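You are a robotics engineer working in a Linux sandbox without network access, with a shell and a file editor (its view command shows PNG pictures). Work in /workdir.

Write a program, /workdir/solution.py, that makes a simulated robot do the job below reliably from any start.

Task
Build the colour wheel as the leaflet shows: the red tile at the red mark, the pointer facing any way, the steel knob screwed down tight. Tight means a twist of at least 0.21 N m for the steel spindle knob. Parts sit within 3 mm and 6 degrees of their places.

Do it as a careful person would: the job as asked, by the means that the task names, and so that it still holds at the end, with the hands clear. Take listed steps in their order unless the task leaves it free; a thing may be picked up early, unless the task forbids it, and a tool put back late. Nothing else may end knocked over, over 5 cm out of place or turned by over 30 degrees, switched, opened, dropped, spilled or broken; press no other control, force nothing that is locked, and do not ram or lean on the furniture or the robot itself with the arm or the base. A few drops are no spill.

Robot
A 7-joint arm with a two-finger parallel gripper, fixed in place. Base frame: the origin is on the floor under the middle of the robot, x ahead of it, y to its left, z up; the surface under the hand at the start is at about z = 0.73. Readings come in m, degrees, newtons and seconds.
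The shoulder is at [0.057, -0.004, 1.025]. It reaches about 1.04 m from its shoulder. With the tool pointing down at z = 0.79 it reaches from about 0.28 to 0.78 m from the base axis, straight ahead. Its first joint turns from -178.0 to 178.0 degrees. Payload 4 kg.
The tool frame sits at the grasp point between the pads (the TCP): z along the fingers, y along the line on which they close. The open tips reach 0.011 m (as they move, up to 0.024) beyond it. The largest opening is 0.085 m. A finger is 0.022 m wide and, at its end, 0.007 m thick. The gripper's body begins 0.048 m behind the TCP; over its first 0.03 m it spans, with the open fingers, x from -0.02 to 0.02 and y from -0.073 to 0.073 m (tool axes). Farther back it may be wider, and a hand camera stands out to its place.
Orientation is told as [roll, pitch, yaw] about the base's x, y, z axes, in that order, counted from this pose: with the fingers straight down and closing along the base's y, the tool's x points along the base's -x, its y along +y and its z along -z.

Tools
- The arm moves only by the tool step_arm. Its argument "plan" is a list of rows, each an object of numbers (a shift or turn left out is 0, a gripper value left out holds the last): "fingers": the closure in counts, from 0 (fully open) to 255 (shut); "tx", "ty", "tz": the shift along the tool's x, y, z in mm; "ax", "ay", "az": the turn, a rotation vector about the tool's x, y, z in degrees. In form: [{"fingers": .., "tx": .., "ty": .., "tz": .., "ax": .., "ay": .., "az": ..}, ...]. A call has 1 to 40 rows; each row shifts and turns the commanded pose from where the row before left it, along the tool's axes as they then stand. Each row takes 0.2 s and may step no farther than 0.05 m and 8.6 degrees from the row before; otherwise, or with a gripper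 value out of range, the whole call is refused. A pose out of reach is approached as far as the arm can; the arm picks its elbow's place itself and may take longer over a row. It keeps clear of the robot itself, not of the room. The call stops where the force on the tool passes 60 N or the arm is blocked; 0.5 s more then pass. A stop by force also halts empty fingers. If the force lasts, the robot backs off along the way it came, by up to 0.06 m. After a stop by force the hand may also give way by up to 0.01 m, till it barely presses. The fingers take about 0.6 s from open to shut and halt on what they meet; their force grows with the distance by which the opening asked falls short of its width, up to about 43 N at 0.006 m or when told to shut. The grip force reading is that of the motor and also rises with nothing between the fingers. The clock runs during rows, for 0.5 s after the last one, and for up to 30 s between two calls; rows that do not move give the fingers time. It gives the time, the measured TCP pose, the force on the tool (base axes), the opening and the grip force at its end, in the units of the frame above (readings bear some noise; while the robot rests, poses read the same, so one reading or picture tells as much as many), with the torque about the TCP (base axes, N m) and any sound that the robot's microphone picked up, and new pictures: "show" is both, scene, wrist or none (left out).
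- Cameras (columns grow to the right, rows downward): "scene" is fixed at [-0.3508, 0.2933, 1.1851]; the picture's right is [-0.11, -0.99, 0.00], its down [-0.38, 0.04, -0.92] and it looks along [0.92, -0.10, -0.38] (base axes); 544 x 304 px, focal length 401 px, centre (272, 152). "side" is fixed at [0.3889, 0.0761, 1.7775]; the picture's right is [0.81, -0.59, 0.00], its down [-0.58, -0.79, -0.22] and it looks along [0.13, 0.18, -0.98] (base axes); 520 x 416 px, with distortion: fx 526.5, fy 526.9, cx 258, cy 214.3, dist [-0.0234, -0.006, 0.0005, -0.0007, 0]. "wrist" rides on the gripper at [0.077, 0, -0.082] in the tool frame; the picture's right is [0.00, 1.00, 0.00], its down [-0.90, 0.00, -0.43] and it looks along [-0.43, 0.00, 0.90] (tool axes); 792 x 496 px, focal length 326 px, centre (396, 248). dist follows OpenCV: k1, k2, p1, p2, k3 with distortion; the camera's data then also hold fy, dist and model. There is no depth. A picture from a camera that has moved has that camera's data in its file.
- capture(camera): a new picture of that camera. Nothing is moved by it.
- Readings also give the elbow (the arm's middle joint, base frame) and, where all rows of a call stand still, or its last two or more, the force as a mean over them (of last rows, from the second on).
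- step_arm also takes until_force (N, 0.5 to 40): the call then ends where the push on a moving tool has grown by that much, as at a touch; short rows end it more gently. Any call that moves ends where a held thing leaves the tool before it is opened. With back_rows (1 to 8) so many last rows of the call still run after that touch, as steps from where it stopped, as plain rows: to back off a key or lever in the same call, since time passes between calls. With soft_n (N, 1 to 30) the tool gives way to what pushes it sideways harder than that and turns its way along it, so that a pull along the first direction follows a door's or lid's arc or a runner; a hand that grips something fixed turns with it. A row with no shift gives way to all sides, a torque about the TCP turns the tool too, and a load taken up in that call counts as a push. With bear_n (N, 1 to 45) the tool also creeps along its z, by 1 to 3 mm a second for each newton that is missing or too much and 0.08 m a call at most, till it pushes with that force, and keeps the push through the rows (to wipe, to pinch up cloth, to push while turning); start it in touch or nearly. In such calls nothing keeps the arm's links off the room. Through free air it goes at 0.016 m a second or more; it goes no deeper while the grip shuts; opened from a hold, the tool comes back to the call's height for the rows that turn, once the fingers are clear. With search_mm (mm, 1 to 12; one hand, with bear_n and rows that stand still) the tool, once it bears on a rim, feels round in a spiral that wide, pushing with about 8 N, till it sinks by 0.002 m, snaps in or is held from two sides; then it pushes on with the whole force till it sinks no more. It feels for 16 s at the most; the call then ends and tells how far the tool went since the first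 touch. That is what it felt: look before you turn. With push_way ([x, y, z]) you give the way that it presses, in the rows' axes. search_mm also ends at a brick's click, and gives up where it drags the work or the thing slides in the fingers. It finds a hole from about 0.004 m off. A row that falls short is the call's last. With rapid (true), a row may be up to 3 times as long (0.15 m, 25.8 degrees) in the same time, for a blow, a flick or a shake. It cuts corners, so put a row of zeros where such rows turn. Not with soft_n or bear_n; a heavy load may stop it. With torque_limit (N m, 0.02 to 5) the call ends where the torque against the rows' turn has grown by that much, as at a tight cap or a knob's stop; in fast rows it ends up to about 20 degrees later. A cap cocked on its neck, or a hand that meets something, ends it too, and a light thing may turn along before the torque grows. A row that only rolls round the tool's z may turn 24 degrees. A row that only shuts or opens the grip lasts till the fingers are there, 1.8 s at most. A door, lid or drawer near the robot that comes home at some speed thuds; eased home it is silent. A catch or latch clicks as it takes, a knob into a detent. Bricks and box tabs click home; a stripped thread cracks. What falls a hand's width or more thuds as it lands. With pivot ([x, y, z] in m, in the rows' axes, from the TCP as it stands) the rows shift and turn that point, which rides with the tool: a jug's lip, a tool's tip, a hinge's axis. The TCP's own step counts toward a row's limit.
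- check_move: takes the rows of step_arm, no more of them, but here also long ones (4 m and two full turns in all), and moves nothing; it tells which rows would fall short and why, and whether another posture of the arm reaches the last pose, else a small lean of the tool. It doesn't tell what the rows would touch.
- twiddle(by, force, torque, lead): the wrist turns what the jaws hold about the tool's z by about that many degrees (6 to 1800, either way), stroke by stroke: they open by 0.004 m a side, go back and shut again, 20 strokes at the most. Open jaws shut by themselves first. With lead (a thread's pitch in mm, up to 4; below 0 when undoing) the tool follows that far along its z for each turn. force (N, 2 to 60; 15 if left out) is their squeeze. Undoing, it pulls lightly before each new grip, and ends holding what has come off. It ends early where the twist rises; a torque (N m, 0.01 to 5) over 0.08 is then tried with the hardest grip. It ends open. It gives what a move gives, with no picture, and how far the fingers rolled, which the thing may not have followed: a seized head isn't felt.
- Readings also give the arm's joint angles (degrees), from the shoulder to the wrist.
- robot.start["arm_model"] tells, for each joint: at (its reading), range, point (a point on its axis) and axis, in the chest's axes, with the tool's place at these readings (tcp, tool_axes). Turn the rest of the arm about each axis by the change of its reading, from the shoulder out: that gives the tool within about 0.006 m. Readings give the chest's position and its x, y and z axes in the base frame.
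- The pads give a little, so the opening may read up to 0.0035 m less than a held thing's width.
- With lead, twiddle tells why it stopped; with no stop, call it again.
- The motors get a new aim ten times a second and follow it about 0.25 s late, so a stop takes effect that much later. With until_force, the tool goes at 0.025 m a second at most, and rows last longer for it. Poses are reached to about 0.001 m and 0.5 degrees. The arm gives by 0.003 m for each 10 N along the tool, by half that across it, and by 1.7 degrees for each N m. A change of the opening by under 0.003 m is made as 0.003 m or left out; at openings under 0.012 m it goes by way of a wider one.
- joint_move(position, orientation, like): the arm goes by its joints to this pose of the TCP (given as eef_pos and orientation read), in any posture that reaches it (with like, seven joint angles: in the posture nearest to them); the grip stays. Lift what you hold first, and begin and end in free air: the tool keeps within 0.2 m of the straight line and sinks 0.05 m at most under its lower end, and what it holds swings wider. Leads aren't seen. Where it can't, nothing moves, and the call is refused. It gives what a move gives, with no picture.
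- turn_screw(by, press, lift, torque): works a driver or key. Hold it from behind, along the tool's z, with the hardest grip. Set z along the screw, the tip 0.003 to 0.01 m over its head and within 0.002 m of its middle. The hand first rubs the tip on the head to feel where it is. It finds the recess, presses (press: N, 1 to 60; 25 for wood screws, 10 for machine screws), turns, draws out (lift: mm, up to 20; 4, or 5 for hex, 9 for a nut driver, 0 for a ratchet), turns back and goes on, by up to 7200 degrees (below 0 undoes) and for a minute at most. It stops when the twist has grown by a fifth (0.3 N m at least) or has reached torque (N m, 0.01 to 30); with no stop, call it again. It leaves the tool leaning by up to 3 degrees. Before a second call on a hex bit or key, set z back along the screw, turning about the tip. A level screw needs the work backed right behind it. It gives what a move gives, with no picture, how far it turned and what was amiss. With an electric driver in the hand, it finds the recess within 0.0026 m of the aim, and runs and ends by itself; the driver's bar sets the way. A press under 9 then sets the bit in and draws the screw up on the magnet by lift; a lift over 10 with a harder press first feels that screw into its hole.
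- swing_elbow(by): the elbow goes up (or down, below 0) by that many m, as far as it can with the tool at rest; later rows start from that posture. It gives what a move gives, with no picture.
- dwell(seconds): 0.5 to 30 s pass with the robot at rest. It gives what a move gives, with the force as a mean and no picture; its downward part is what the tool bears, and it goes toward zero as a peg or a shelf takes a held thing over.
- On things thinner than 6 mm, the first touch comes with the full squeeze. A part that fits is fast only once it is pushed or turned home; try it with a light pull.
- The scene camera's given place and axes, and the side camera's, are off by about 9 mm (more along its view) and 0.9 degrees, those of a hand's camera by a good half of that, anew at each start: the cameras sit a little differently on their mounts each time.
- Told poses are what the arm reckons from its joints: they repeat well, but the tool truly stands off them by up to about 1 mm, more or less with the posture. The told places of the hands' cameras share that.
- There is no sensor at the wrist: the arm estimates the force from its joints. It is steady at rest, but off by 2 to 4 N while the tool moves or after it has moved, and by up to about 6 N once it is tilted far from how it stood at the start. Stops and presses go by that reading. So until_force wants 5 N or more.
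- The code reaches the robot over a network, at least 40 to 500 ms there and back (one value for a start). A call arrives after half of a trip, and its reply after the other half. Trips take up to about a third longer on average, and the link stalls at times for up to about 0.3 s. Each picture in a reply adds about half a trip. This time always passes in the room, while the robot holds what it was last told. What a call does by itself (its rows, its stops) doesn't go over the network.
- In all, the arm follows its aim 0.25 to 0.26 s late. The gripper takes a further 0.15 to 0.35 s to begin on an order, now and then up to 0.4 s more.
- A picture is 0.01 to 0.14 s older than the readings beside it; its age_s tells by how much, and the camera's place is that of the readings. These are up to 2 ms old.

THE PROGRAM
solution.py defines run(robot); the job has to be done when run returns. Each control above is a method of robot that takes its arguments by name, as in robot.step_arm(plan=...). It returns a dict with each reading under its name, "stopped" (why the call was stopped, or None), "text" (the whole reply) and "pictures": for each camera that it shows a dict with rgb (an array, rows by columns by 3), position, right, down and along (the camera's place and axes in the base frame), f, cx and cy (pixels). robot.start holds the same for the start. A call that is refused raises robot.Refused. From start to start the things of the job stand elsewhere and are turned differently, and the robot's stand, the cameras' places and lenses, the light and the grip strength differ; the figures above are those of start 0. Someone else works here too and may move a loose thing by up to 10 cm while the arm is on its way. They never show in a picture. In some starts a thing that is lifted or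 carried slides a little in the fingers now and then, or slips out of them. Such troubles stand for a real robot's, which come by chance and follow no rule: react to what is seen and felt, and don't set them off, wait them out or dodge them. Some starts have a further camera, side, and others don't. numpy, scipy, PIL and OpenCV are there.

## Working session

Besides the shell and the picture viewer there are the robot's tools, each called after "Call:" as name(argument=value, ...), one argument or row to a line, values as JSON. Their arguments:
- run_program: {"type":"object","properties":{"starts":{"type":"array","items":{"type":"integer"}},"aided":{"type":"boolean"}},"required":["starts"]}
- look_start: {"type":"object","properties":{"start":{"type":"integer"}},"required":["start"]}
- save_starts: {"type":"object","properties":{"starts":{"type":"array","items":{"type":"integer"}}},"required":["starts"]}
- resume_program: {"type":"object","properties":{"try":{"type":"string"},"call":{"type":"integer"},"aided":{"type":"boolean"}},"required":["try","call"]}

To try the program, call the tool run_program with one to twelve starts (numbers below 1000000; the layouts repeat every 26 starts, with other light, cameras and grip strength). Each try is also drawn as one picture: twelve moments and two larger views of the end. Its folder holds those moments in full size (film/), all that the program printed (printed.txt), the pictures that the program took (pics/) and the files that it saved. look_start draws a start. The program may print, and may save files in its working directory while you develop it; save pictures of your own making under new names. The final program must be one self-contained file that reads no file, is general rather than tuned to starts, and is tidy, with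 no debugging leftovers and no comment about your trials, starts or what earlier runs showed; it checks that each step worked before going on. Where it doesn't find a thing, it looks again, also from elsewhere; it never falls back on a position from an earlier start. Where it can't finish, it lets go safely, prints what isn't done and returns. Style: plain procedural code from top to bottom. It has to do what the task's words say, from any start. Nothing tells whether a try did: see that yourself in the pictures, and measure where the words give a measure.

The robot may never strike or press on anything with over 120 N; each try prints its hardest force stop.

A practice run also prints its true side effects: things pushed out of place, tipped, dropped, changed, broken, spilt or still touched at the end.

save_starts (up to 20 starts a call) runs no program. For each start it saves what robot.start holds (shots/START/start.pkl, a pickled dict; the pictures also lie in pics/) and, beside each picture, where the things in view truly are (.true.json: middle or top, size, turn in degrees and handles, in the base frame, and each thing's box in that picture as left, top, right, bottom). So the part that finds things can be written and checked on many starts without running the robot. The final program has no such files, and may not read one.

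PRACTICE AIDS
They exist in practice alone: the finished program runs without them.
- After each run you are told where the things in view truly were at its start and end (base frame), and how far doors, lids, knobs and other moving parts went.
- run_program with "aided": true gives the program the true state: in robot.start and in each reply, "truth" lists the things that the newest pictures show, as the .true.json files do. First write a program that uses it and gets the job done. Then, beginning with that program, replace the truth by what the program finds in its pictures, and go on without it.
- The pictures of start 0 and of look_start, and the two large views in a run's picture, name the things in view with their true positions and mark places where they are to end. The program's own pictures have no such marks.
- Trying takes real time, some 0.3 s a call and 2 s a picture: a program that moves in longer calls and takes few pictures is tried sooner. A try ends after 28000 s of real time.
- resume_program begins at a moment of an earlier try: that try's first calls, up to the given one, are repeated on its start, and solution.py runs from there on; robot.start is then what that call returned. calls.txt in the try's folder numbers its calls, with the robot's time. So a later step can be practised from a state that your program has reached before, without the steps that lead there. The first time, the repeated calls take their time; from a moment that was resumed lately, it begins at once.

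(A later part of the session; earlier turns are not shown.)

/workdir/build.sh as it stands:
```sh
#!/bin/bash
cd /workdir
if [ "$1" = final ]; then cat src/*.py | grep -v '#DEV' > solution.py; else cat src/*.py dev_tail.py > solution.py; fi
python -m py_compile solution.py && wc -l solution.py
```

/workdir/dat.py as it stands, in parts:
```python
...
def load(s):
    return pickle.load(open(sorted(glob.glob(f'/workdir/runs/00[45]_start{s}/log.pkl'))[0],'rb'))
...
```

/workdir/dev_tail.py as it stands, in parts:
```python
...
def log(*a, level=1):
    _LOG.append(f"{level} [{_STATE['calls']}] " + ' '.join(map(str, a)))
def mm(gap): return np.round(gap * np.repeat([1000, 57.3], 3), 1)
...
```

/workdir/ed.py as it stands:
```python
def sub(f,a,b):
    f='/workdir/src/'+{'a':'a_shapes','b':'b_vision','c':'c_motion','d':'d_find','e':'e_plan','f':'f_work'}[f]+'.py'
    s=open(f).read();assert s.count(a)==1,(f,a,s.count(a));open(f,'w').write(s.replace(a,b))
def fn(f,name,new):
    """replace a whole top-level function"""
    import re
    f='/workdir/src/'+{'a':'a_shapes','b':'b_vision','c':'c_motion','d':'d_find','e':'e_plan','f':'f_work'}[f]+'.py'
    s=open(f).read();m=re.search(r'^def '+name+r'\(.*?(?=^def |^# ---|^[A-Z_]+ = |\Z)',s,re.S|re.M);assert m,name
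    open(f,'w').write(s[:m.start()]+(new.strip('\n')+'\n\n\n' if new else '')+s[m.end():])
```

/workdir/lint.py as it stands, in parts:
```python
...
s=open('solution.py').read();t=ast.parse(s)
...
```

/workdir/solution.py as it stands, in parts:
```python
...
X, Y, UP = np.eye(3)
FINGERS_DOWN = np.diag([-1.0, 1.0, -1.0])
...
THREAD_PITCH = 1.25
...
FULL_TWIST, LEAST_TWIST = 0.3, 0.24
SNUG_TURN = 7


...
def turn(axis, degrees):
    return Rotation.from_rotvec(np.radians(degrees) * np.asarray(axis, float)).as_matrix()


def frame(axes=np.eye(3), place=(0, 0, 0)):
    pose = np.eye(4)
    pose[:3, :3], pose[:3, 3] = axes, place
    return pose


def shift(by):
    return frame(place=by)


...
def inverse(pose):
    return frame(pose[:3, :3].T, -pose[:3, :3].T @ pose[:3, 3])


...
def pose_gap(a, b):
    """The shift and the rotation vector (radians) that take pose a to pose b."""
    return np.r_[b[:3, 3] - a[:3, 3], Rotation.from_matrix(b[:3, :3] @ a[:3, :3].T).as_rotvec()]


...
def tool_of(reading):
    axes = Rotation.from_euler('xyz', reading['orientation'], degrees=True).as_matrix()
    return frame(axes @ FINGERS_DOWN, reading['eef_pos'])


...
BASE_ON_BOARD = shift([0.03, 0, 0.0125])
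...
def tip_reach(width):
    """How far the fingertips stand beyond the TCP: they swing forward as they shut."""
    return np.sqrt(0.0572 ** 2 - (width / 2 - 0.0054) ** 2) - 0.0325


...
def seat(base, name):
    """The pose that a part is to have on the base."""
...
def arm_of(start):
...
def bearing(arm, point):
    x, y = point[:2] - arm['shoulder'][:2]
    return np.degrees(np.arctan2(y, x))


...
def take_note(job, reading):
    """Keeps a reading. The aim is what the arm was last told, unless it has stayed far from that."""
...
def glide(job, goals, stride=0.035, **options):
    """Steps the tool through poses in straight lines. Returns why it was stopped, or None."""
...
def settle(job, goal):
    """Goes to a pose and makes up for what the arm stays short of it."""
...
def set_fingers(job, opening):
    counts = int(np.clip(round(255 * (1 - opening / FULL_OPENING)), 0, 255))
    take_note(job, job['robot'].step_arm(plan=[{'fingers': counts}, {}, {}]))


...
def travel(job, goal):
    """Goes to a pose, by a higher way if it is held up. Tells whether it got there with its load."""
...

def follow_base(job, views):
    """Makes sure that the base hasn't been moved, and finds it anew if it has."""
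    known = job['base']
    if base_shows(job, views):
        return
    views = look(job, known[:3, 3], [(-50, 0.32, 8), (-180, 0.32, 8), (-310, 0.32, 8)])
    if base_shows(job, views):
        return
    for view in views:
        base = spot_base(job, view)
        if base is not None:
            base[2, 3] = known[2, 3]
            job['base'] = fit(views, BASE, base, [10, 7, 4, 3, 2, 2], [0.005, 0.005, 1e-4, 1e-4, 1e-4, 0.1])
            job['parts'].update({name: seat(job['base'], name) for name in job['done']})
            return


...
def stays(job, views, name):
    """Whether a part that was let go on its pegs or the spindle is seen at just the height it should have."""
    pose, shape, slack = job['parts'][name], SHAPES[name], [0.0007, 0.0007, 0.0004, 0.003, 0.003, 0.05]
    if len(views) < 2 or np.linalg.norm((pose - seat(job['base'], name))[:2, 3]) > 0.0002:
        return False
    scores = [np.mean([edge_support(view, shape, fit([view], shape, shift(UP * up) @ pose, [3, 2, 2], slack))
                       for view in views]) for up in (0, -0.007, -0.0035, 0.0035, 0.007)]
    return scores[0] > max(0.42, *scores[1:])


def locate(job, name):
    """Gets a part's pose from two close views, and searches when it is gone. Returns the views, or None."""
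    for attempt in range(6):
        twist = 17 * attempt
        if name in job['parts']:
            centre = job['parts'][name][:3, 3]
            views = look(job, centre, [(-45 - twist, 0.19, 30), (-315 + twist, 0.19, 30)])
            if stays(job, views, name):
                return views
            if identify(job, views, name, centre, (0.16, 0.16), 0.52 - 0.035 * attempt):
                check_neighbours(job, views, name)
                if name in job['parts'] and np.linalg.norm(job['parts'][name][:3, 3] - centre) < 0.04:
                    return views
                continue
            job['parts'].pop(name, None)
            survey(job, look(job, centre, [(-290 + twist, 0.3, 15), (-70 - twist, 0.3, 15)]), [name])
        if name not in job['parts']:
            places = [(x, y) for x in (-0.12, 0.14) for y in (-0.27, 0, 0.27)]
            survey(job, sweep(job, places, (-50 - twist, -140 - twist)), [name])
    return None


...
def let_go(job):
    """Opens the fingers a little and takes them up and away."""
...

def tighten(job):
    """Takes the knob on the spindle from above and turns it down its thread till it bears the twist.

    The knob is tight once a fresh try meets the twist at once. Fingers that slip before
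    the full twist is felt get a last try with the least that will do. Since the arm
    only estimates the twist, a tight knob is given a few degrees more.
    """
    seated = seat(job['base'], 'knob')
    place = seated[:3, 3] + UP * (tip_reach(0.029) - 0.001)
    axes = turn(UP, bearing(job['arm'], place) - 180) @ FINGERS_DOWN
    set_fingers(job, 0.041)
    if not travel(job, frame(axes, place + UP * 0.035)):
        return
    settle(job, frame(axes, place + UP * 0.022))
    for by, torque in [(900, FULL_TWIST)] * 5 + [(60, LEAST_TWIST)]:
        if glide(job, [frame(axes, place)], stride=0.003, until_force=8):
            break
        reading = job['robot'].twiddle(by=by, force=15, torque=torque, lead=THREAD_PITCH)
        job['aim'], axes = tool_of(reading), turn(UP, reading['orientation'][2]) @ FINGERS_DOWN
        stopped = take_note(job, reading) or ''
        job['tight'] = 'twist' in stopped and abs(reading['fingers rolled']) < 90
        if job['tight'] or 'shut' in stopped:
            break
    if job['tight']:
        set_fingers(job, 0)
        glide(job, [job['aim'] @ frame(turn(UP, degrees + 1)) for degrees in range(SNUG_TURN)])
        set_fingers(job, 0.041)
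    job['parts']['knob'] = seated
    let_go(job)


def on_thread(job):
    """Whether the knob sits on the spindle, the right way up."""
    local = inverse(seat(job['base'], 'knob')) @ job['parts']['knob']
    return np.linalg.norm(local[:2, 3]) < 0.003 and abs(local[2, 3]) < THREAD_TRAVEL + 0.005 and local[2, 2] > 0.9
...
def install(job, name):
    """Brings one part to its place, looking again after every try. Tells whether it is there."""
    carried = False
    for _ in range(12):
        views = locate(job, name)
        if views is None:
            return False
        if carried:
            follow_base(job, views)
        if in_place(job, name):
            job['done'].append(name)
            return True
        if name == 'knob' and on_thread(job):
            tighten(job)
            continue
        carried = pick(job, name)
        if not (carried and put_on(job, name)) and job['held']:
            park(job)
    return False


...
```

View /workdir/runs/022_start3004/film.png

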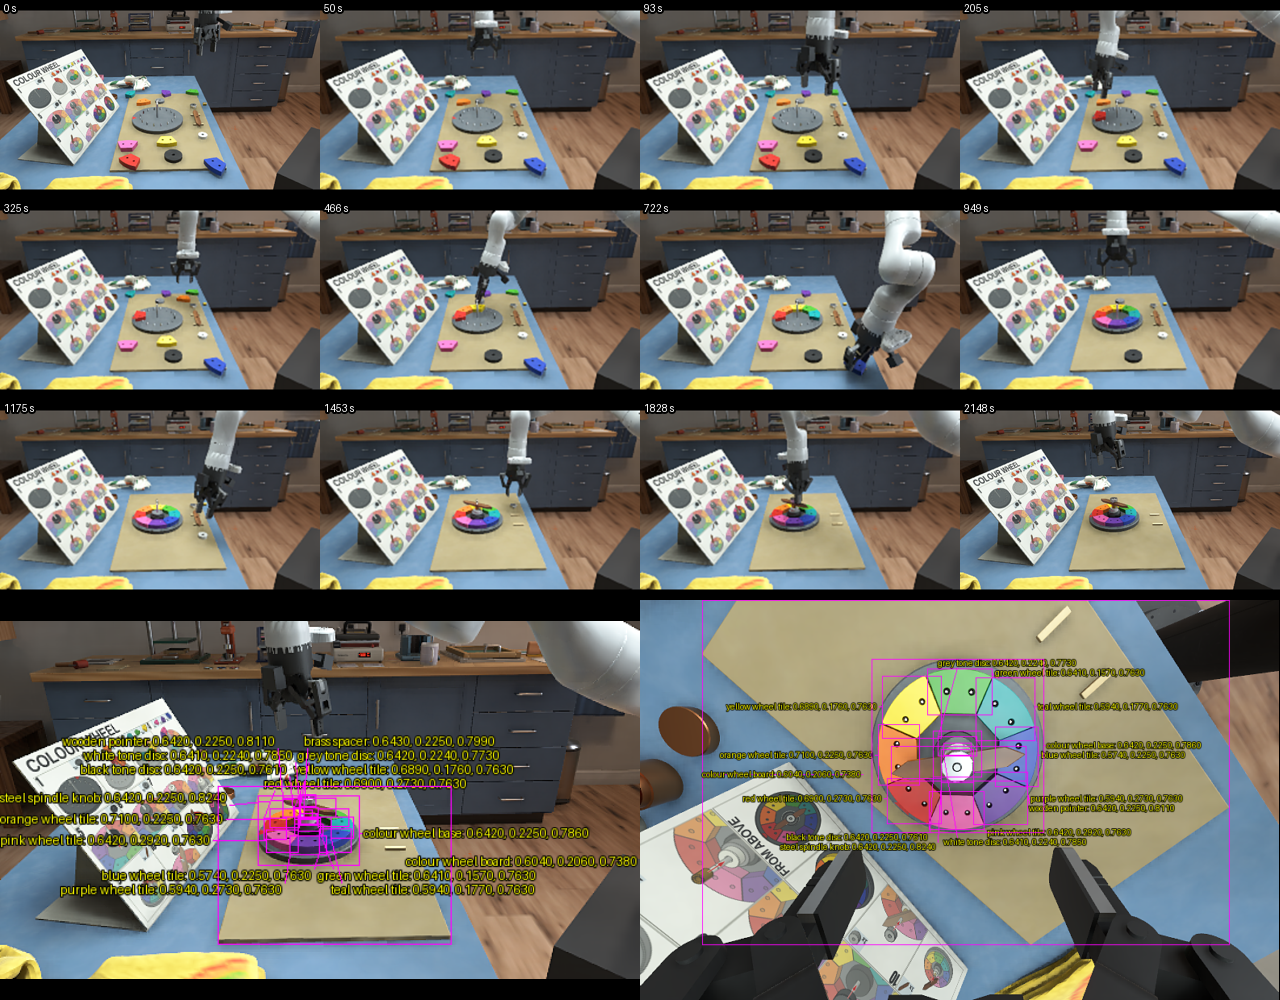

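```bash
cd /workdir && d=runs/022_start3004; grep -n twiddle $d/calls.txt | tr '\n' ';'; echo; awk '$1>=468 && $1<=512 {printf "%s:%s%s ", $1,$2,($4=="step_arm"?"":"("$4")")}' $d/calls.txt; echo; cat > t67.py <<'EOF'
import glob,json,cv2,numpy as np
d='runs/022_start3004'
fs=[f for f in sorted(glob.glob(d+'/pics/*wrist.png')) if 510<=int(f[-13:-10])<=567]
print([(f[-13:-10],json.load(open(f[:-3]+'json'))['position']) for f in fs])
ims=[cv2.putText(cv2.resize(cv2.imread(f)[20:440,140:650],None,fx=.8,fy=.8,interpolation=cv2.INTER_AREA),f[-13:-10],(4,16),0,.6,(0,0,255),2) for f in fs[:9]]
ims+=[ims[0]*0]*(9-len(ims))
cv2.imwrite('v/k3004.png',np.vstack([np.hstack(ims[i:i+3]) for i in (0,3,6)]))
EOF
python t67.py
```

```text
488:488 1578.6 s twiddle;490:490 1639.4 s twiddle;492:492 1716.1 s twiddle;494:494 1767.0 s twiddle;496:496 1828.3 s twiddle;568:568 2094.6 s twiddle;
468:1465.8 469:1472.1 470:1472.9 471:1474.3 472:1475.3 473:1478.3 474:1479.8 475:1481.1 476:1484.8 477:1486.6 478:1487.4 479:1496.1 480:1501.3 481:1502.2 482:1504.1 483:1509.7 484:1511.2 485:1512.2 486:1513.2 487:1515.4 488:1578.6(twiddle) 489:1579.6 490:1639.4(twiddle) 491:1640.2 492:1716.1(twiddle) 493:1717.0 494:1767.0(twiddle) 495:1767.8 496:1828.3(twiddle) 497:1829.5 498:1838.1 499:1840.2 500:1841.0 501:1849.7 502:1851.3 503:1852.1 504:1859.8 505:1860.6 506:1868.3 507:1869.1 508:1875.3 509:1876.1 510:1884.7 511:1885.5 512:1891.1 
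[('511', [0.5172, 0.0957, 0.9098]), ('514', [0.5249, -0.0361, 0.9092]), ('519', [0.5146, 0.051, 0.8955]), ('527', [0.5542, 0.2632, 0.9597]), ('535', [0.5323, 0.2619, 0.9949]), ('538', [0.5828, 0.139, 0.9949]), ('560', [0.5338, 0.2634, 0.9869]), ('563', [0.5841, 0.1392, 0.9871]), ('565', [0.6244, 0.1487, 1.1117]), ('567', [0.5691, 0.2831, 1.1116])]
```

View /workdir/v/k3004.png

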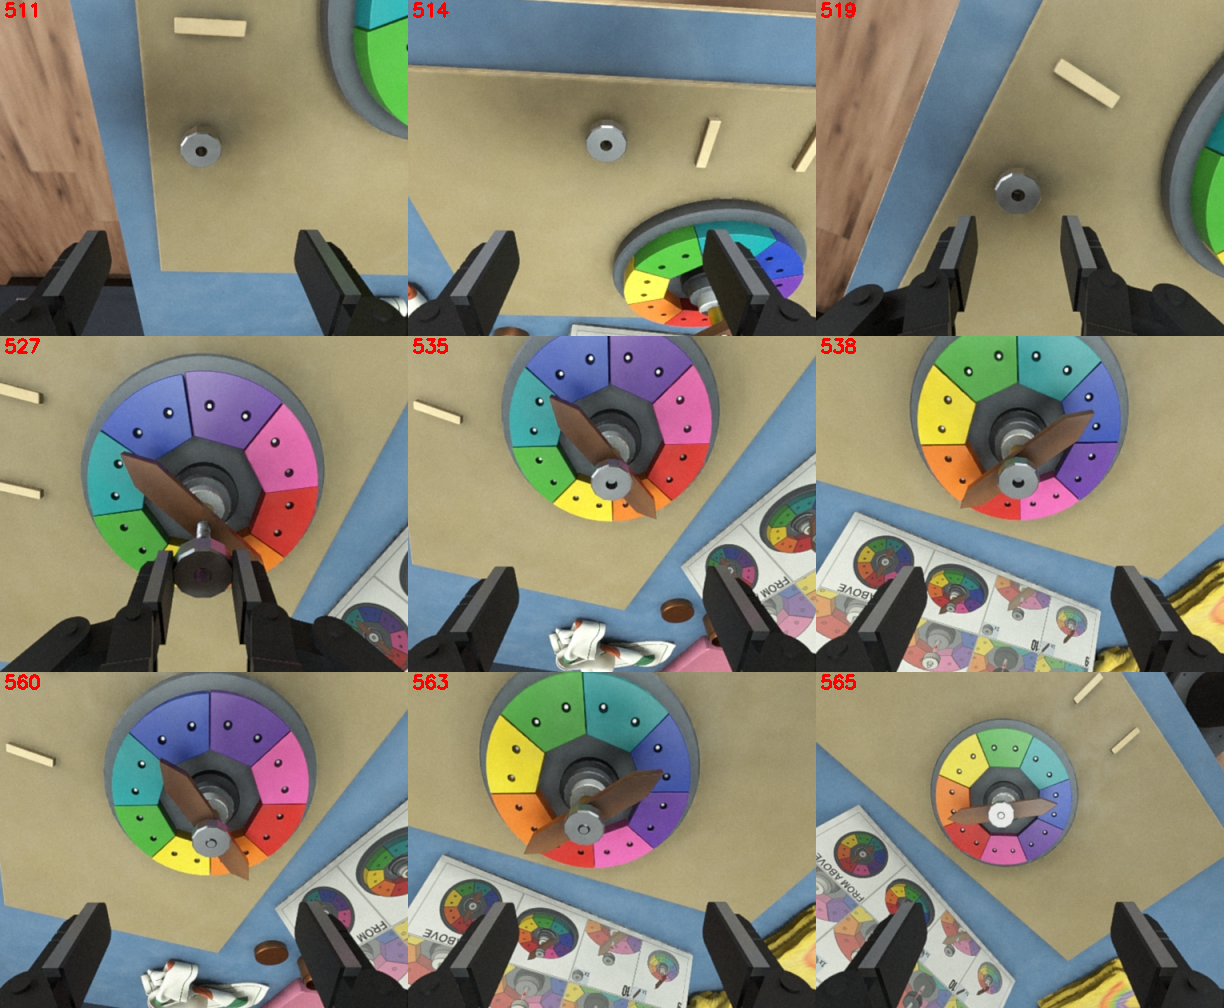

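```bash
cd /workdir && cat > probe_head.py <<'EOF'


def tell(tag, r):
    t = {x['name']: x for x in r.get('truth') or []}
    k, b = t.get('steel spindle knob', {}), t.get('colour wheel base', {})
    print(tag, r['t'], r['stopped'], '| rolled', r.get('fingers rolled'), r.get('strokes'), r['eef_pos'], r['orientation'], 'j', r['joint angles'][4:], 'F', r['ft_force'], 'w', r['width'], '|', k.get('centre'), k.get('yaw'), b.get('centre'))


def resumed(robot):
    start = robot.start
    return dict(robot=robot, reading=start, tool=tool_of(start), aim=tool_of(start), held=None)
EOF
cat final_v2.py probe_head.py > solution.py; cat >> solution.py <<'EOF'


def run(robot):
    job = resumed(robot)
    tell('start', robot.start)
    place, axes = job['tool'][:3, 3].copy(), job['tool'][:3, :3]
    for k in range(3):
        reading = robot.twiddle(by=900, force=15, torque=FULL_TWIST, lead=THREAD_PITCH)
        tell('twiddle', reading)
        job['aim'], axes = tool_of(reading), turn(UP, reading['orientation'][2]) @ FINGERS_DOWN
        take_note(job, reading)
        glide(job, [frame(axes, place)], stride=0.003, until_force=8, show='wrist')
        tell('  back', job['reading'])
EOF
```

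```text
(no output)
```

Call:
resume_program(
  try="022_start3004",
  call=491,
  aided=true,
)

```text
start 3004: the program ran to its end; ended at 1795 s after 6 calls; force stops 0; side effects: none; picture: runs/023_start3004/film.png
truly, at the start (base frame, m): red wheel tile middle [0.494, 0.469, 0.747], turned 8.0 degrees; orange wheel tile middle [0.79, 0.153, 0.747], turned 62.0 degrees; yellow wheel tile middle [0.488, 0.318, 0.747], turned 47.0 degrees; green wheel tile middle [0.694, -0.103, 0.747], turned 23.0 degrees; teal wheel tile middle [0.911, 0.13, 0.747], turned 124.0 degrees; blue wheel tile middle [0.3, 0.311, 0.747], turned -11.0 degrees; purple wheel tile middle [0.783, 0.002, 0.747], turned -34.0 degrees; pink wheel tile middle [0.565, 0.425, 0.747], turned -135.0 degrees; black tone disc middle [0.421, 0.36, 0.745], turned 126.0 degrees; grey tone disc middle [0.744, 0.088, 0.745], turned 134.0 degrees; white tone disc middle [0.421, 0.202, 0.745], turned -98.0 degrees; brass spacer middle [0.578, -0.04, 0.738], turned 132.0 degrees; wooden pointer middle [0.51, 0.115, 0.75], turned -45.0 degrees; steel spindle knob middle [0.59, 0.032, 0.747], turned -45.0 degrees; colour wheel board middle [0.601, 0.205, 0.738], turned -45.0 degrees; colour wheel base middle [0.622, 0.227, 0.786], turned -45.0 degrees
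truly, at the end (base frame, m): red wheel tile middle [0.67, 0.275, 0.763], turned -45.0 degrees; orange wheel tile middle [0.69, 0.227, 0.763], turned -91.0 degrees; yellow wheel tile middle [0.67, 0.178, 0.763], turned -135.0 degrees; green wheel tile middle [0.622, 0.158, 0.763], turned 180.0 degrees; teal wheel tile middle [0.574, 0.179, 0.763], turned 136.0 degrees; blue wheel tile middle [0.554, 0.226, 0.763], turned 90.0 degrees; purple wheel tile middle [0.574, 0.275, 0.763], turned 45.0 degrees; pink wheel tile middle [0.623, 0.294, 0.763], turned 0.0 degrees; black tone disc middle [0.623, 0.227, 0.761], turned -56.0 degrees; grey tone disc middle [0.622, 0.226, 0.773], turned -60.0 degrees; white tone disc middle [0.622, 0.226, 0.785], turned 77.0 degrees; brass spacer middle [0.623, 0.226, 0.799], turned -27.0 degrees; wooden pointer middle [0.622, 0.227, 0.811], turned 14.0 degrees; steel spindle knob middle [0.622, 0.226, 0.824], turned -84.0 degrees; colour wheel base middle [0.622, 0.226, 0.786], turned -45.0 degrees; colour wheel board middle [0.601, 0.205, 0.738], turned -45.0 degrees
start 1640.2 None | rolled None None [0.621, 0.2266, 0.8474] [-0.2, -0.1, 21.5] j [-30.3, 68.6, -161.5] F [-0.3, 0.0, -0.2] w 0.0444 | [0.622, 0.227, 0.826] 113.0 [0.622, 0.227, 0.786]
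twiddle 1701.3 None | rolled 720.0 5 [0.6213, 0.2265, 0.8466] [0.0, 0.2, 22.1] j [-30.8, 69.3, -160.7] F [-1.1, -0.5, 0.0] w 0.0444 | [0.622, 0.226, 0.824] -80.0 [0.622, 0.226, 0.786]
  back 1702.1 None | rolled None None [0.6213, 0.2265, 0.8466] [0.0, 0.2, 22.1] j [-30.8, 69.3, -160.7] F [-1.2, -0.3, -0.1] w 0.0444 | [0.622, 0.226, 0.824] -80.0 [0.622, 0.226, 0.786]
twiddle 1762.5 the twist at the wrist rose to the torque asked for | rolled 317.0 6 [0.6211, 0.2267, 0.847] [-0.1, -0.3, 124.8] j [-11.3, 64.5, -69.8] F [-0.7, 0.4, 0.1] w 0.0456 | [0.622, 0.226, 0.824] -82.0 [0.622, 0.226, 0.786]
  back 1763.3 None | rolled None None [0.6211, 0.2267, 0.847] [-0.1, -0.3, 124.8] j [-11.3, 64.5, -69.8] F [-0.8, 0.2, -0.1] w 0.0456 | [0.622, 0.226, 0.824] -82.0 [0.622, 0.226, 0.786]
twiddle 1794.3 the twist at the wrist rose to the torque asked for | rolled 211.0 4 [0.6207, 0.2269, 0.8473] [-0.2, -0.1, 154.1] j [-5.4, 63.9, -44.3] F [-0.7, -0.3, -1.4] w 0.0448 | [0.622, 0.226, 0.824] -84.0 [0.622, 0.226, 0.786]
  back 1795.2 None | rolled None None [0.6214, 0.2262, 0.8474] [-0.2, -0.1, 154.1] j [-5.4, 63.9, -44.2] F [-1.3, -0.2, -1.7] w 0.0448 | [0.622, 0.226, 0.824] -84.0 [0.622, 0.226, 0.786]
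```

```bash
cd /workdir && cp final_v2.py solution.py
```

```text
(no output)
```

```bash
cd /workdir && cp -r src src_v5 && cat > /tmp/e7.py <<'EOF'
from ed import *
fn('f','tighten','''
def tighten(job):
    """Takes the knob on the spindle from above and turns it down its thread till it bears the twist.

    The knob is tight once a short try meets the twist. Past the thread's end the tries stay short and
    come to ask for the least that will do, so that slipping fingers don't drag the base along.
    Since the arm only estimates the twist, a tight knob is given a few degrees more.
    """
    seated = seat(job['base'], 'knob')
    left = 360 * 1000 * (job['parts']['knob'] - seated)[2, 3] / THREAD_PITCH
    place = seated[:3, 3] + UP * (tip_reach(0.029) - 0.001)
    axes = turn(UP, bearing(job['arm'], place) - 180) @ FINGERS_DOWN
    set_fingers(job, 0.041)
    if not travel(job, frame(axes, place + UP * 0.035)):
        return
    settle(job, frame(axes, place + UP * 0.022))
    for _ in range(9):
        if glide(job, [frame(axes, place)], stride=0.003, until_force=8):
            break
        reading = job['robot'].twiddle(by=int(np.clip(left + 20, SHORT_TRY, 900)), force=15, lead=THREAD_PITCH,
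                                       torque=FULL_TWIST if left > -SHORT_TRY else LEAST_TWIST)
        log('twiddle', reading['stopped'], reading['fingers rolled'], mm(pose_gap(frame(axes, place), tool_of(reading))), reading['wrist_torque'])  #DEV
        job['aim'], axes = tool_of(reading), turn(UP, reading['orientation'][2]) @ FINGERS_DOWN
        stopped, rolled = take_note(job, reading) or '', abs(reading['fingers rolled'])
        job['tight'], left = 'twist' in stopped and rolled <= SHORT_TRY, left - rolled
        if job['tight'] or 'shut' in stopped:
            break
    if job['tight']:
        set_fingers(job, 0)
        glide(job, [job['aim'] @ frame(turn(UP, degrees + 1)) for degrees in range(SNUG_TURN)])
        set_fingers(job, 0.041)
    job['parts']['knob'] = seated
    let_go(job)
''')
sub('a','SNUG_TURN = 7\n','SHORT_TRY, SNUG_TURN = 40, 7\n')
sub('d','''def follow_base(job, views):
    """Makes sure that the base hasn't been moved, and finds it anew if it has."""
    known = job['base']
''','''def on_seat(job, name):
    """Whether a part was last let go on its pegs or the spindle."""
    return np.linalg.norm((job['parts'][name] - seat(job['base'], name))[:2, 3]) < 0.0002


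def follow_base(job, views):
    """Makes sure that the base hasn't been moved, and finds it anew, with what it bears, if it has."""
    known, borne = job['base'], [name for name in job['parts'] if name in job['done'] or on_seat(job, name)]
''')
sub('d',"{name: seat(job['base'], name) for name in job['done']}","{name: job['base'] @ inverse(known) @ job['parts'][name] for name in borne}")
sub('d',"    if len(views) < 2 or np.linalg.norm((pose - seat(job['base'], name))[:2, 3]) > 0.0002:\n","    if len(views) < 2:\n")
sub('d','''            if stays(job, views, name):
                return views
''','''            if on_seat(job, name):
                follow_base(job, views)
                if stays(job, views, name):
                    return views
''')
sub('f',"        if carried:\n","        if carried and not on_seat(job, name):\n")
EOF
PYTHONPATH=/workdir python /tmp/e7.py && ./build.sh final && python lint.py; cp solution.py final_v3.py
cat final_v3.py > solution.py; cat >> solution.py <<'EOF'


class Spy:
    def __init__(s, r): s.r = r; s.start = r.start; s.Refused = r.Refused
    def __getattr__(s, name):
        def call(**k):
            r = getattr(s.r, name)(**k)
            if name == 'twiddle':
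                print('  by', k['by'], k['torque'], '->', (r['stopped'] or '')[:14], r['fingers rolled'], r['strokes'], state(r))
            return r
        return call


def state(r):
    t = {x['name']: x for x in r.get('truth') or []}
    k = t.get('steel spindle knob', {})
    return k.get('centre'), k.get('yaw')


def run(robot):
    start = robot.start
    base = frame(turn(UP, 45), np.r_[start['eef_pos'][:2], 0.7468])
    job = dict(robot=Spy(robot), arm=arm_of(start), reading=start, tool=tool_of(start), aim=tool_of(start), held=None,
               base=base, board=base @ inverse(BASE_ON_BOARD), clutter=np.empty((0, 3)), done=[], tight=False, parts={})
    place = job['tool'][:3, 3].copy()
    let_go(job)
    for k in range(4):
        job['parts']['knob'] = shift(UP * 0.00072) @ seat(base, 'knob')
        job['tight'] = False
        tighten(job)
        print('end', job['tight'], state(robot.step_arm(plan=[{}], show='wrist')))
        if k < 3:
            glide(job, [frame(job['aim'][:3, :3], place)], stride=0.003)
            r = robot.twiddle(by=-200, force=60, lead=-1.25)
            job['aim'] = tool_of(r); take_note(job, r); set_fingers(job, 0.041); let_go(job)
            print('undone', r['stopped'], r['fingers rolled'], state(robot.step_arm(plan=[{}], show='wrist')))
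EOF
```

```text
1474 solution.py
unused top ['run']
dups set()
jump unused {None}
triple blanks 0 single before def 0
```

Call:
resume_program(
  try="022_start3004",
  call=491,
  aided=true,
)

```text
start 3004: the program ran to its end; ended at 2038 s after 84 calls; force stops 0; side effects: none; picture: runs/024_start3004/film.png
truly, at the start (base frame, m): red wheel tile middle [0.494, 0.469, 0.747], turned 8.0 degrees; orange wheel tile middle [0.79, 0.153, 0.747], turned 62.0 degrees; yellow wheel tile middle [0.488, 0.318, 0.747], turned 47.0 degrees; green wheel tile middle [0.694, -0.103, 0.747], turned 23.0 degrees; teal wheel tile middle [0.911, 0.13, 0.747], turned 124.0 degrees; blue wheel tile middle [0.3, 0.311, 0.747], turned -11.0 degrees; purple wheel tile middle [0.783, 0.002, 0.747], turned -34.0 degrees; pink wheel tile middle [0.565, 0.425, 0.747], turned -135.0 degrees; black tone disc middle [0.421, 0.36, 0.745], turned 126.0 degrees; grey tone disc middle [0.744, 0.088, 0.745], turned 134.0 degrees; white tone disc middle [0.421, 0.202, 0.745], turned -98.0 degrees; brass spacer middle [0.578, -0.04, 0.738], turned 132.0 degrees; wooden pointer middle [0.51, 0.115, 0.75], turned -45.0 degrees; steel spindle knob middle [0.59, 0.032, 0.747], turned -45.0 degrees; colour wheel board middle [0.601, 0.205, 0.738], turned -45.0 degrees; colour wheel base middle [0.622, 0.227, 0.786], turned -45.0 degrees
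truly, at the end (base frame, m): red wheel tile middle [0.67, 0.275, 0.763], turned -45.0 degrees; orange wheel tile middle [0.69, 0.227, 0.763], turned -91.0 degrees; yellow wheel tile middle [0.67, 0.178, 0.763], turned -135.0 degrees; green wheel tile middle [0.622, 0.158, 0.763], turned 180.0 degrees; teal wheel tile middle [0.574, 0.179, 0.763], turned 136.0 degrees; blue wheel tile middle [0.554, 0.226, 0.763], turned 90.0 degrees; purple wheel tile middle [0.574, 0.275, 0.763], turned 45.0 degrees; pink wheel tile middle [0.623, 0.294, 0.763], turned 0.0 degrees; black tone disc middle [0.622, 0.227, 0.761], turned -56.0 degrees; grey tone disc middle [0.622, 0.226, 0.773], turned -60.0 degrees; white tone disc middle [0.621, 0.226, 0.785], turned 77.0 degrees; brass spacer middle [0.623, 0.227, 0.799], turned -27.0 degrees; wooden pointer middle [0.622, 0.227, 0.811], turned 14.0 degrees; steel spindle knob middle [0.622, 0.227, 0.824], turned -81.0 degrees; colour wheel base middle [0.622, 0.227, 0.786], turned -45.0 degrees; colour wheel board middle [0.601, 0.205, 0.738], turned -45.0 degrees
  by 227 0.3 ->  227.0 3 ([0.622, 0.227, 0.825], -115.0)
  by 40 0.3 ->  40.0 1 ([0.622, 0.227, 0.825], -155.0)
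  by 40 0.24 ->  40.0 1 ([0.622, 0.227, 0.825], 165.0)
  by 40 0.24 ->  40.0 1 ([0.622, 0.227, 0.824], 125.0)
  by 40 0.24 ->  40.0 1 ([0.622, 0.227, 0.824], 85.0)
  by 40 0.24 ->  40.0 1 ([0.622, 0.227, 0.824], 45.0)
  by 40 0.24 ->  40.0 2 ([0.622, 0.227, 0.824], 5.0)
  by 40 0.24 ->  40.0 1 ([0.622, 0.227, 0.824], -34.0)
  by 40 0.24 ->  40.0 1 ([0.622, 0.227, 0.824], -74.0)
end False ([0.622, 0.227, 0.824], -74.0)
undone None -200.0 ([0.622, 0.227, 0.824], 121.0)
  by 227 0.3 ->  227.0 3 ([0.622, 0.227, 0.824], -78.0)
  by 40 0.3 ->  40.0 1 ([0.622, 0.227, 0.824], -78.0)
  by 40 0.24 -> the twist at t 2.0 2 ([0.622, 0.227, 0.824], -79.0)
end True ([0.622, 0.227, 0.824], -79.0)
undone None -200.0 ([0.622, 0.227, 0.824], 112.0)
  by 227 0.3 ->  227.0 5 ([0.622, 0.227, 0.824], -80.0)
  by 40 0.3 ->  40.0 1 ([0.622, 0.227, 0.824], -80.0)
  by 40 0.24 -> the twist at t 11.0 2 ([0.622, 0.227, 0.824], -81.0)
end True ([0.622, 0.227, 0.824], -81.0)
undone None -200.0 ([0.622, 0.227, 0.824], 107.0)
  by 227 0.3 ->  227.0 4 ([0.622, 0.227, 0.824], -80.0)
  by 40 0.3 ->  40.0 1 ([0.622, 0.227, 0.824], -80.0)
  by 40 0.24 -> the twist at t 12.0 2 ([0.622, 0.227, 0.824], -81.0)
end True ([0.622, 0.227, 0.824], -81.0)
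```

```bash
cd /workdir && cp solution.py probe2.py; cp final_v2.py solution.py
```

```text
(no output)
```

```bash
cd /workdir && ls -la && cmp solution.py final_v2.py && echo same && diff final_v2.py final_v3.py; cat build.sh; wc -l solution.py
```

```text
total 6920
drwxr-xr-x 14 agent agent    4096 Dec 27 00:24 .
drwxr-xr-x 22 root  root     4096 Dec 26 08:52 ..
drwxr-xr-x  2 agent agent    4096 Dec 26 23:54 __pycache__
-rwxr-xr-x  1 agent agent     197 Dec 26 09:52 build.sh
-rw-r--r--  1 agent agent    4478 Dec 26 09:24 cal.pkl
-rw-r--r--  1 agent agent    5062 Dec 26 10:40 cal2.pkl
-rw-r--r--  1 agent agent  160169 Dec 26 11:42 cand.pkl
-rw-r--r--  1 agent agent  597591 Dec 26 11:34 col.pkl
-rw-r--r--  1 agent agent     962 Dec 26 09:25 dat.py
-rw-r--r--  1 agent agent    6349 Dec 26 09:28 det.py
-rw-r--r--  1 agent agent    3700 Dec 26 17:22 dev_tail.py
-rw-r--r--  1 agent agent    1874 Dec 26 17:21 dv.py
-rw-r--r--  1 agent agent     627 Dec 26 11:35 ed.py
-rw-r--r--  1 agent agent   72238 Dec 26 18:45 final_v1.py
-rw-r--r--  1 agent agent   72515 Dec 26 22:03 final_v2.py
-rw-r--r--  1 agent agent   73116 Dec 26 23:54 final_v3.py
-rw-r--r--  1 agent agent    3041 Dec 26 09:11 kin.py
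-rwxr-xr-x  1 agent agent     178 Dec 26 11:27 lg.sh
-rw-r--r--  1 agent agent    1495 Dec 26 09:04 lib0.py
-rw-r--r--  1 agent agent    1429 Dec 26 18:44 lint.py
-rw-r--r--  1 agent agent    1003 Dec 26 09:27 models.py
-rw-r--r--  1 agent agent     656 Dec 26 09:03 mont.py
-rw-r--r--  1 agent agent     178 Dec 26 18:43 o1.txt
-rw-r--r--  1 agent agent      42 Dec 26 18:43 o2.txt
drwxr-xr-x  2 agent agent    4096 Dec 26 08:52 pics
-rw-r--r--  1 agent agent     716 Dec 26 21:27 probe.py
-rw-r--r--  1 agent agent   74639 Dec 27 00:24 probe2.py
-rw-r--r--  1 agent agent     532 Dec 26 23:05 probe_head.py
drwxr-xr-x 83 agent agent    4096 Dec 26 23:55 runs
-rw-r--r--  1 agent agent    1099 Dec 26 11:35 sets.py
drwxr-xr-x 62 agent agent    4096 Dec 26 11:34 shots
-rw-r--r--  1 agent agent   72515 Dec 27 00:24 solution.py
drwxr-xr-x  2 agent agent    4096 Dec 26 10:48 src
drwxr-xr-x  2 agent agent    4096 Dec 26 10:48 src_v1
drwxr-xr-x  2 agent agent    4096 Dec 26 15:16 src_v2
drwxr-xr-x  2 agent agent    4096 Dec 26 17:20 src_v3
drwxr-xr-x  2 agent agent    4096 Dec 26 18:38 src_v4
drwxr-xr-x  2 agent agent    4096 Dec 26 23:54 src_v5
drwxr-xr-x  3 agent agent    4096 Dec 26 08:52 start0
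-rw-r--r--  1 agent agent 4071337 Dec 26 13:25 surv.pkl
-rw-r--r--  1 agent agent 1435130 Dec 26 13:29 surv2.pkl
-rw-r--r--  1 agent agent    1303 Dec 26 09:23 t1.py
-rw-r--r--  1 agent agent     652 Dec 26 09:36 t10.py
-rw-r--r--  1 agent agent    1005 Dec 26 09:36 t11.py
-rw-r--r--  1 agent agent    2135 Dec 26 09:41 t12.py
-rw-r--r--  1 agent agent     226 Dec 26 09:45 t13.py
-rw-r--r--  1 agent agent     871 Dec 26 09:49 t14.py
-rw-r--r--  1 agent agent    1332 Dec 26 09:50 t15.py
-rw-r--r--  1 agent agent     262 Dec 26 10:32 t16.py
-rw-r--r--  1 agent agent     883 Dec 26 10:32 t17.py
-rw-r--r--  1 agent agent     842 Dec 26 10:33 t18.py
-rw-r--r--  1 agent agent    1247 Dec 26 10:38 t19.py
-rw-r--r--  1 agent agent    2255 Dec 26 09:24 t2.py
-rw-r--r--  1 agent agent    3026 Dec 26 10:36 t20.py
-rw-r--r--  1 agent agent     723 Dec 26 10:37 t21.py
-rw-r--r--  1 agent agent    1002 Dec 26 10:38 t22.py
-rw-r--r--  1 agent agent     938 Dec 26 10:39 t23.py
-rw-r--r--  1 agent agent    1504 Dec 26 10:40 t24.py
-rw-r--r--  1 agent agent     602 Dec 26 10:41 t25.py
-rw-r--r--  1 agent agent    1063 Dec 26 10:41 t26.py
-rw-r--r--  1 agent agent     790 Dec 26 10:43 t27.py
-rw-r--r--  1 agent agent     404 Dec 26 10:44 t28.py
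-rw-r--r--  1 agent agent     844 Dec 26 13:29 t29.py
-rw-r--r--  1 agent agent    1233 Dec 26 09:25 t3.py
-rw-r--r--  1 agent agent     236 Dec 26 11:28 t30.py
-rw-r--r--  1 agent agent     579 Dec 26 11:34 t31.py
-rw-r--r--  1 agent agent    1273 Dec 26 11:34 t32.py
-rw-r--r--  1 agent agent    1038 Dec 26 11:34 t33.py
-rw-r--r--  1 agent agent     458 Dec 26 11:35 t34.py
-rw-r--r--  1 agent agent     626 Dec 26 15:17 t35.py
-rw-r--r--  1 agent agent     388 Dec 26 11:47 t36.py
-rw-r--r--  1 agent agent     645 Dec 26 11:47 t37.py
-rw-r--r--  1 agent agent     337 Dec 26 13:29 t38.py
-rw-r--r--  1 agent agent     284 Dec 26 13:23 t39.py
-rw-r--r--  1 agent agent    2305 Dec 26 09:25 t4.py
-rw-r--r--  1 agent agent    1937 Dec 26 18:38 t40.py
-rw-r--r--  1 agent agent    1031 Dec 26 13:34 t41.py
-rw-r--r--  1 agent agent     400 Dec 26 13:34 t42.py
-rw-r--r--  1 agent agent     786 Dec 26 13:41 t43.py
-rw-r--r--  1 agent agent    1159 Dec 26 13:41 t44.py
-rw-r--r--  1 agent agent     846 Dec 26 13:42 t45.py
-rw-r--r--  1 agent agent     334 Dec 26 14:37 t46.py
-rw-r--r--  1 agent agent    1668 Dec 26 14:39 t47.py
-rw-r--r--  1 agent agent     672 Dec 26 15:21 t48.py
-rw-r--r--  1 agent agent    1139 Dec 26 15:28 t49.py
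-rw-r--r--  1 agent agent    2210 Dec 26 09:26 t4b.py
-rw-r--r--  1 agent agent     738 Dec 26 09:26 t5.py
-rw-r--r--  1 agent agent     918 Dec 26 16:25 t50.py
-rw-r--r--  1 agent agent     827 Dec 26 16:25 t51.py
-rw-r--r--  1 agent agent     701 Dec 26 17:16 t52.py
-rw-r--r--  1 agent agent    2171 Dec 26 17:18 t53.py
-rw-r--r--  1 agent agent     561 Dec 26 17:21 t54.py
-rw-r--r--  1 agent agent    1453 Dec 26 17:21 t55.py
-rw-r--r--  1 agent agent     883 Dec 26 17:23 t56.py
-rw-r--r--  1 agent agent     875 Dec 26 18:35 t57.py
-rw-r--r--  1 agent agent     599 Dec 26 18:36 t58.py
-rw-r--r--  1 agent agent     575 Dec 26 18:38 t59.py
-rw-r--r--  1 agent agent    1732 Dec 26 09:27 t6.py
-rw-r--r--  1 agent agent     947 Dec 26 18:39 t60.py
-rw-r--r--  1 agent agent     375 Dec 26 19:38 t61.py
-rw-r--r--  1 agent agent     558 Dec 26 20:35 t62.py
-rw-r--r--  1 agent agent     428 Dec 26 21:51 t63.py
-rw-r--r--  1 agent agent     795 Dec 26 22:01 t64.py
-rw-r--r--  1 agent agent    1443 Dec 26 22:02 t65.py
-rw-r--r--  1 agent agent     778 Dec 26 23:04 t66.py
-rw-r--r--  1 agent agent     484 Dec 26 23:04 t67.py
-rw-r--r--  1 agent agent     986 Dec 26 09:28 t7.py
-rw-r--r--  1 agent agent     183 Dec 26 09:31 t8.py
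-rw-r--r--  1 agent agent     709 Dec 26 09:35 t9.py
-rw-r--r--  1 agent agent     285 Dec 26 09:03 tr.py
drwxr-xr-x  2 agent agent    4096 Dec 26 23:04 v
-rw-r--r--  1 agent agent    9348 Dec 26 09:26 vis.py
same
39c39
< SNUG_TURN = 7
---
> SHORT_TRY, SNUG_TURN = 40, 7
890a891,895
> def on_seat(job, name):
>     """Whether a part was last let go on its pegs or the spindle."""
>     return np.linalg.norm((job['parts'][name] - seat(job['base'], name))[:2, 3]) < 0.0002
> 
> 
892,893c897,898
<     """Makes sure that the base hasn't been moved, and finds it anew if it has."""
<     known = job['base']
---
>     """Makes sure that the base hasn't been moved, and finds it anew, with what it bears, if it has."""
>     known, borne = job['base'], [name for name in job['parts'] if name in job['done'] or on_seat(job, name)]
904c909
<             job['parts'].update({name: seat(job['base'], name) for name in job['done']})
---
>             job['parts'].update({name: job['base'] @ inverse(known) @ job['parts'][name] for name in borne})
1068c1073
<     if len(views) < 2 or np.linalg.norm((pose - seat(job['base'], name))[:2, 3]) > 0.0002:
---
>     if len(views) < 2:
1082,1083c1087,1090
<             if stays(job, views, name):
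<                 return views
---
>             if on_seat(job, name):
>                 follow_base(job, views)
>                 if stays(job, views, name):
>                     return views
1365,1367c1372,1374
<     The knob is tight once a fresh try meets the twist at once. Fingers that slip before
<     the full twist is felt get a last try with the least that will do. Since the arm
<     only estimates the twist, a tight knob is given a few degrees more.
---
>     The knob is tight once a short try meets the twist. Past the thread's end the tries stay short and
>     come to ask for the least that will do, so that slipping fingers don't drag the base along.
>     Since the arm only estimates the twist, a tight knob is given a few degrees more.
1369a1377
>     left = 360 * 1000 * (job['parts']['knob'] - seated)[2, 3] / THREAD_PITCH
1376c1384
<     for by, torque in [(900, FULL_TWIST)] * 5 + [(60, LEAST_TWIST)]:
---
>     for _ in range(9):
1379c1387,1388
<         reading = job['robot'].twiddle(by=by, force=15, torque=torque, lead=THREAD_PITCH)
---
>         reading = job['robot'].twiddle(by=int(np.clip(left + 20, SHORT_TRY, 900)), force=15, lead=THREAD_PITCH,
>                                        torque=FULL_TWIST if left > -SHORT_TRY else LEAST_TWIST)
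1381,1382c1390,1391
<         stopped = take_note(job, reading) or ''
<         job['tight'] = 'twist' in stopped and abs(reading['fingers rolled']) < 90
---
>         stopped, rolled = take_note(job, reading) or '', abs(reading['fingers rolled'])
>         job['tight'], left = 'twist' in stopped and rolled <= SHORT_TRY, left - rolled
1412c1421
<         if carried:
---
>         if carried and not on_seat(job, name):
#!/bin/bash
cd /workdir
if [ "$1" = final ]; then cat src/*.py | grep -v '#DEV' > solution.py; else cat src/*.py dev_tail.py > solution.py; fi
python -m py_compile solution.py && wc -l solution.py
1465 solution.py
```

```bash
cd /workdir && diff final_v3.py probe2.py
```

```text
1474a1475,1510
> 
> 
> class Spy:
>     def __init__(s, r): s.r = r; s.start = r.start; s.Refused = r.Refused
>     def __getattr__(s, name):
>         def call(**k):
>             r = getattr(s.r, name)(**k)
>             if name == 'twiddle':
>                 print('  by', k['by'], k['torque'], '->', (r['stopped'] or '')[:14], r['fingers rolled'], r['strokes'], state(r))
>             return r
>         return call
> 
> 
> def state(r):
>     t = {x['name']: x for x in r.get('truth') or []}
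>     k = t.get('steel spindle knob', {})
>     return k.get('centre'), k.get('yaw')
> 
> 
> def run(robot):
>     start = robot.start
>     base = frame(turn(UP, 45), np.r_[start['eef_pos'][:2], 0.7468])
>     job = dict(robot=Spy(robot), arm=arm_of(start), reading=start, tool=tool_of(start), aim=tool_of(start), held=None,
>                base=base, board=base @ inverse(BASE_ON_BOARD), clutter=np.empty((0, 3)), done=[], tight=False, parts={})
>     place = job['tool'][:3, 3].copy()
>     let_go(job)
>     for k in range(4):
>         job['parts']['knob'] = shift(UP * 0.00072) @ seat(base, 'knob')
>         job['tight'] = False
>         tighten(job)
>         print('end', job['tight'], state(robot.step_arm(plan=[{}], show='wrist')))
>         if k < 3:
>             glide(job, [frame(job['aim'][:3, :3], place)], stride=0.003)
>             r = robot.twiddle(by=-200, force=60, lead=-1.25)
>             job['aim'] = tool_of(r); take_note(job, r); set_fingers(job, 0.041); let_go(job)
>             print('undone', r['stopped'], r['fingers rolled'], state(robot.step_arm(plan=[{}], show='wrist')))
```

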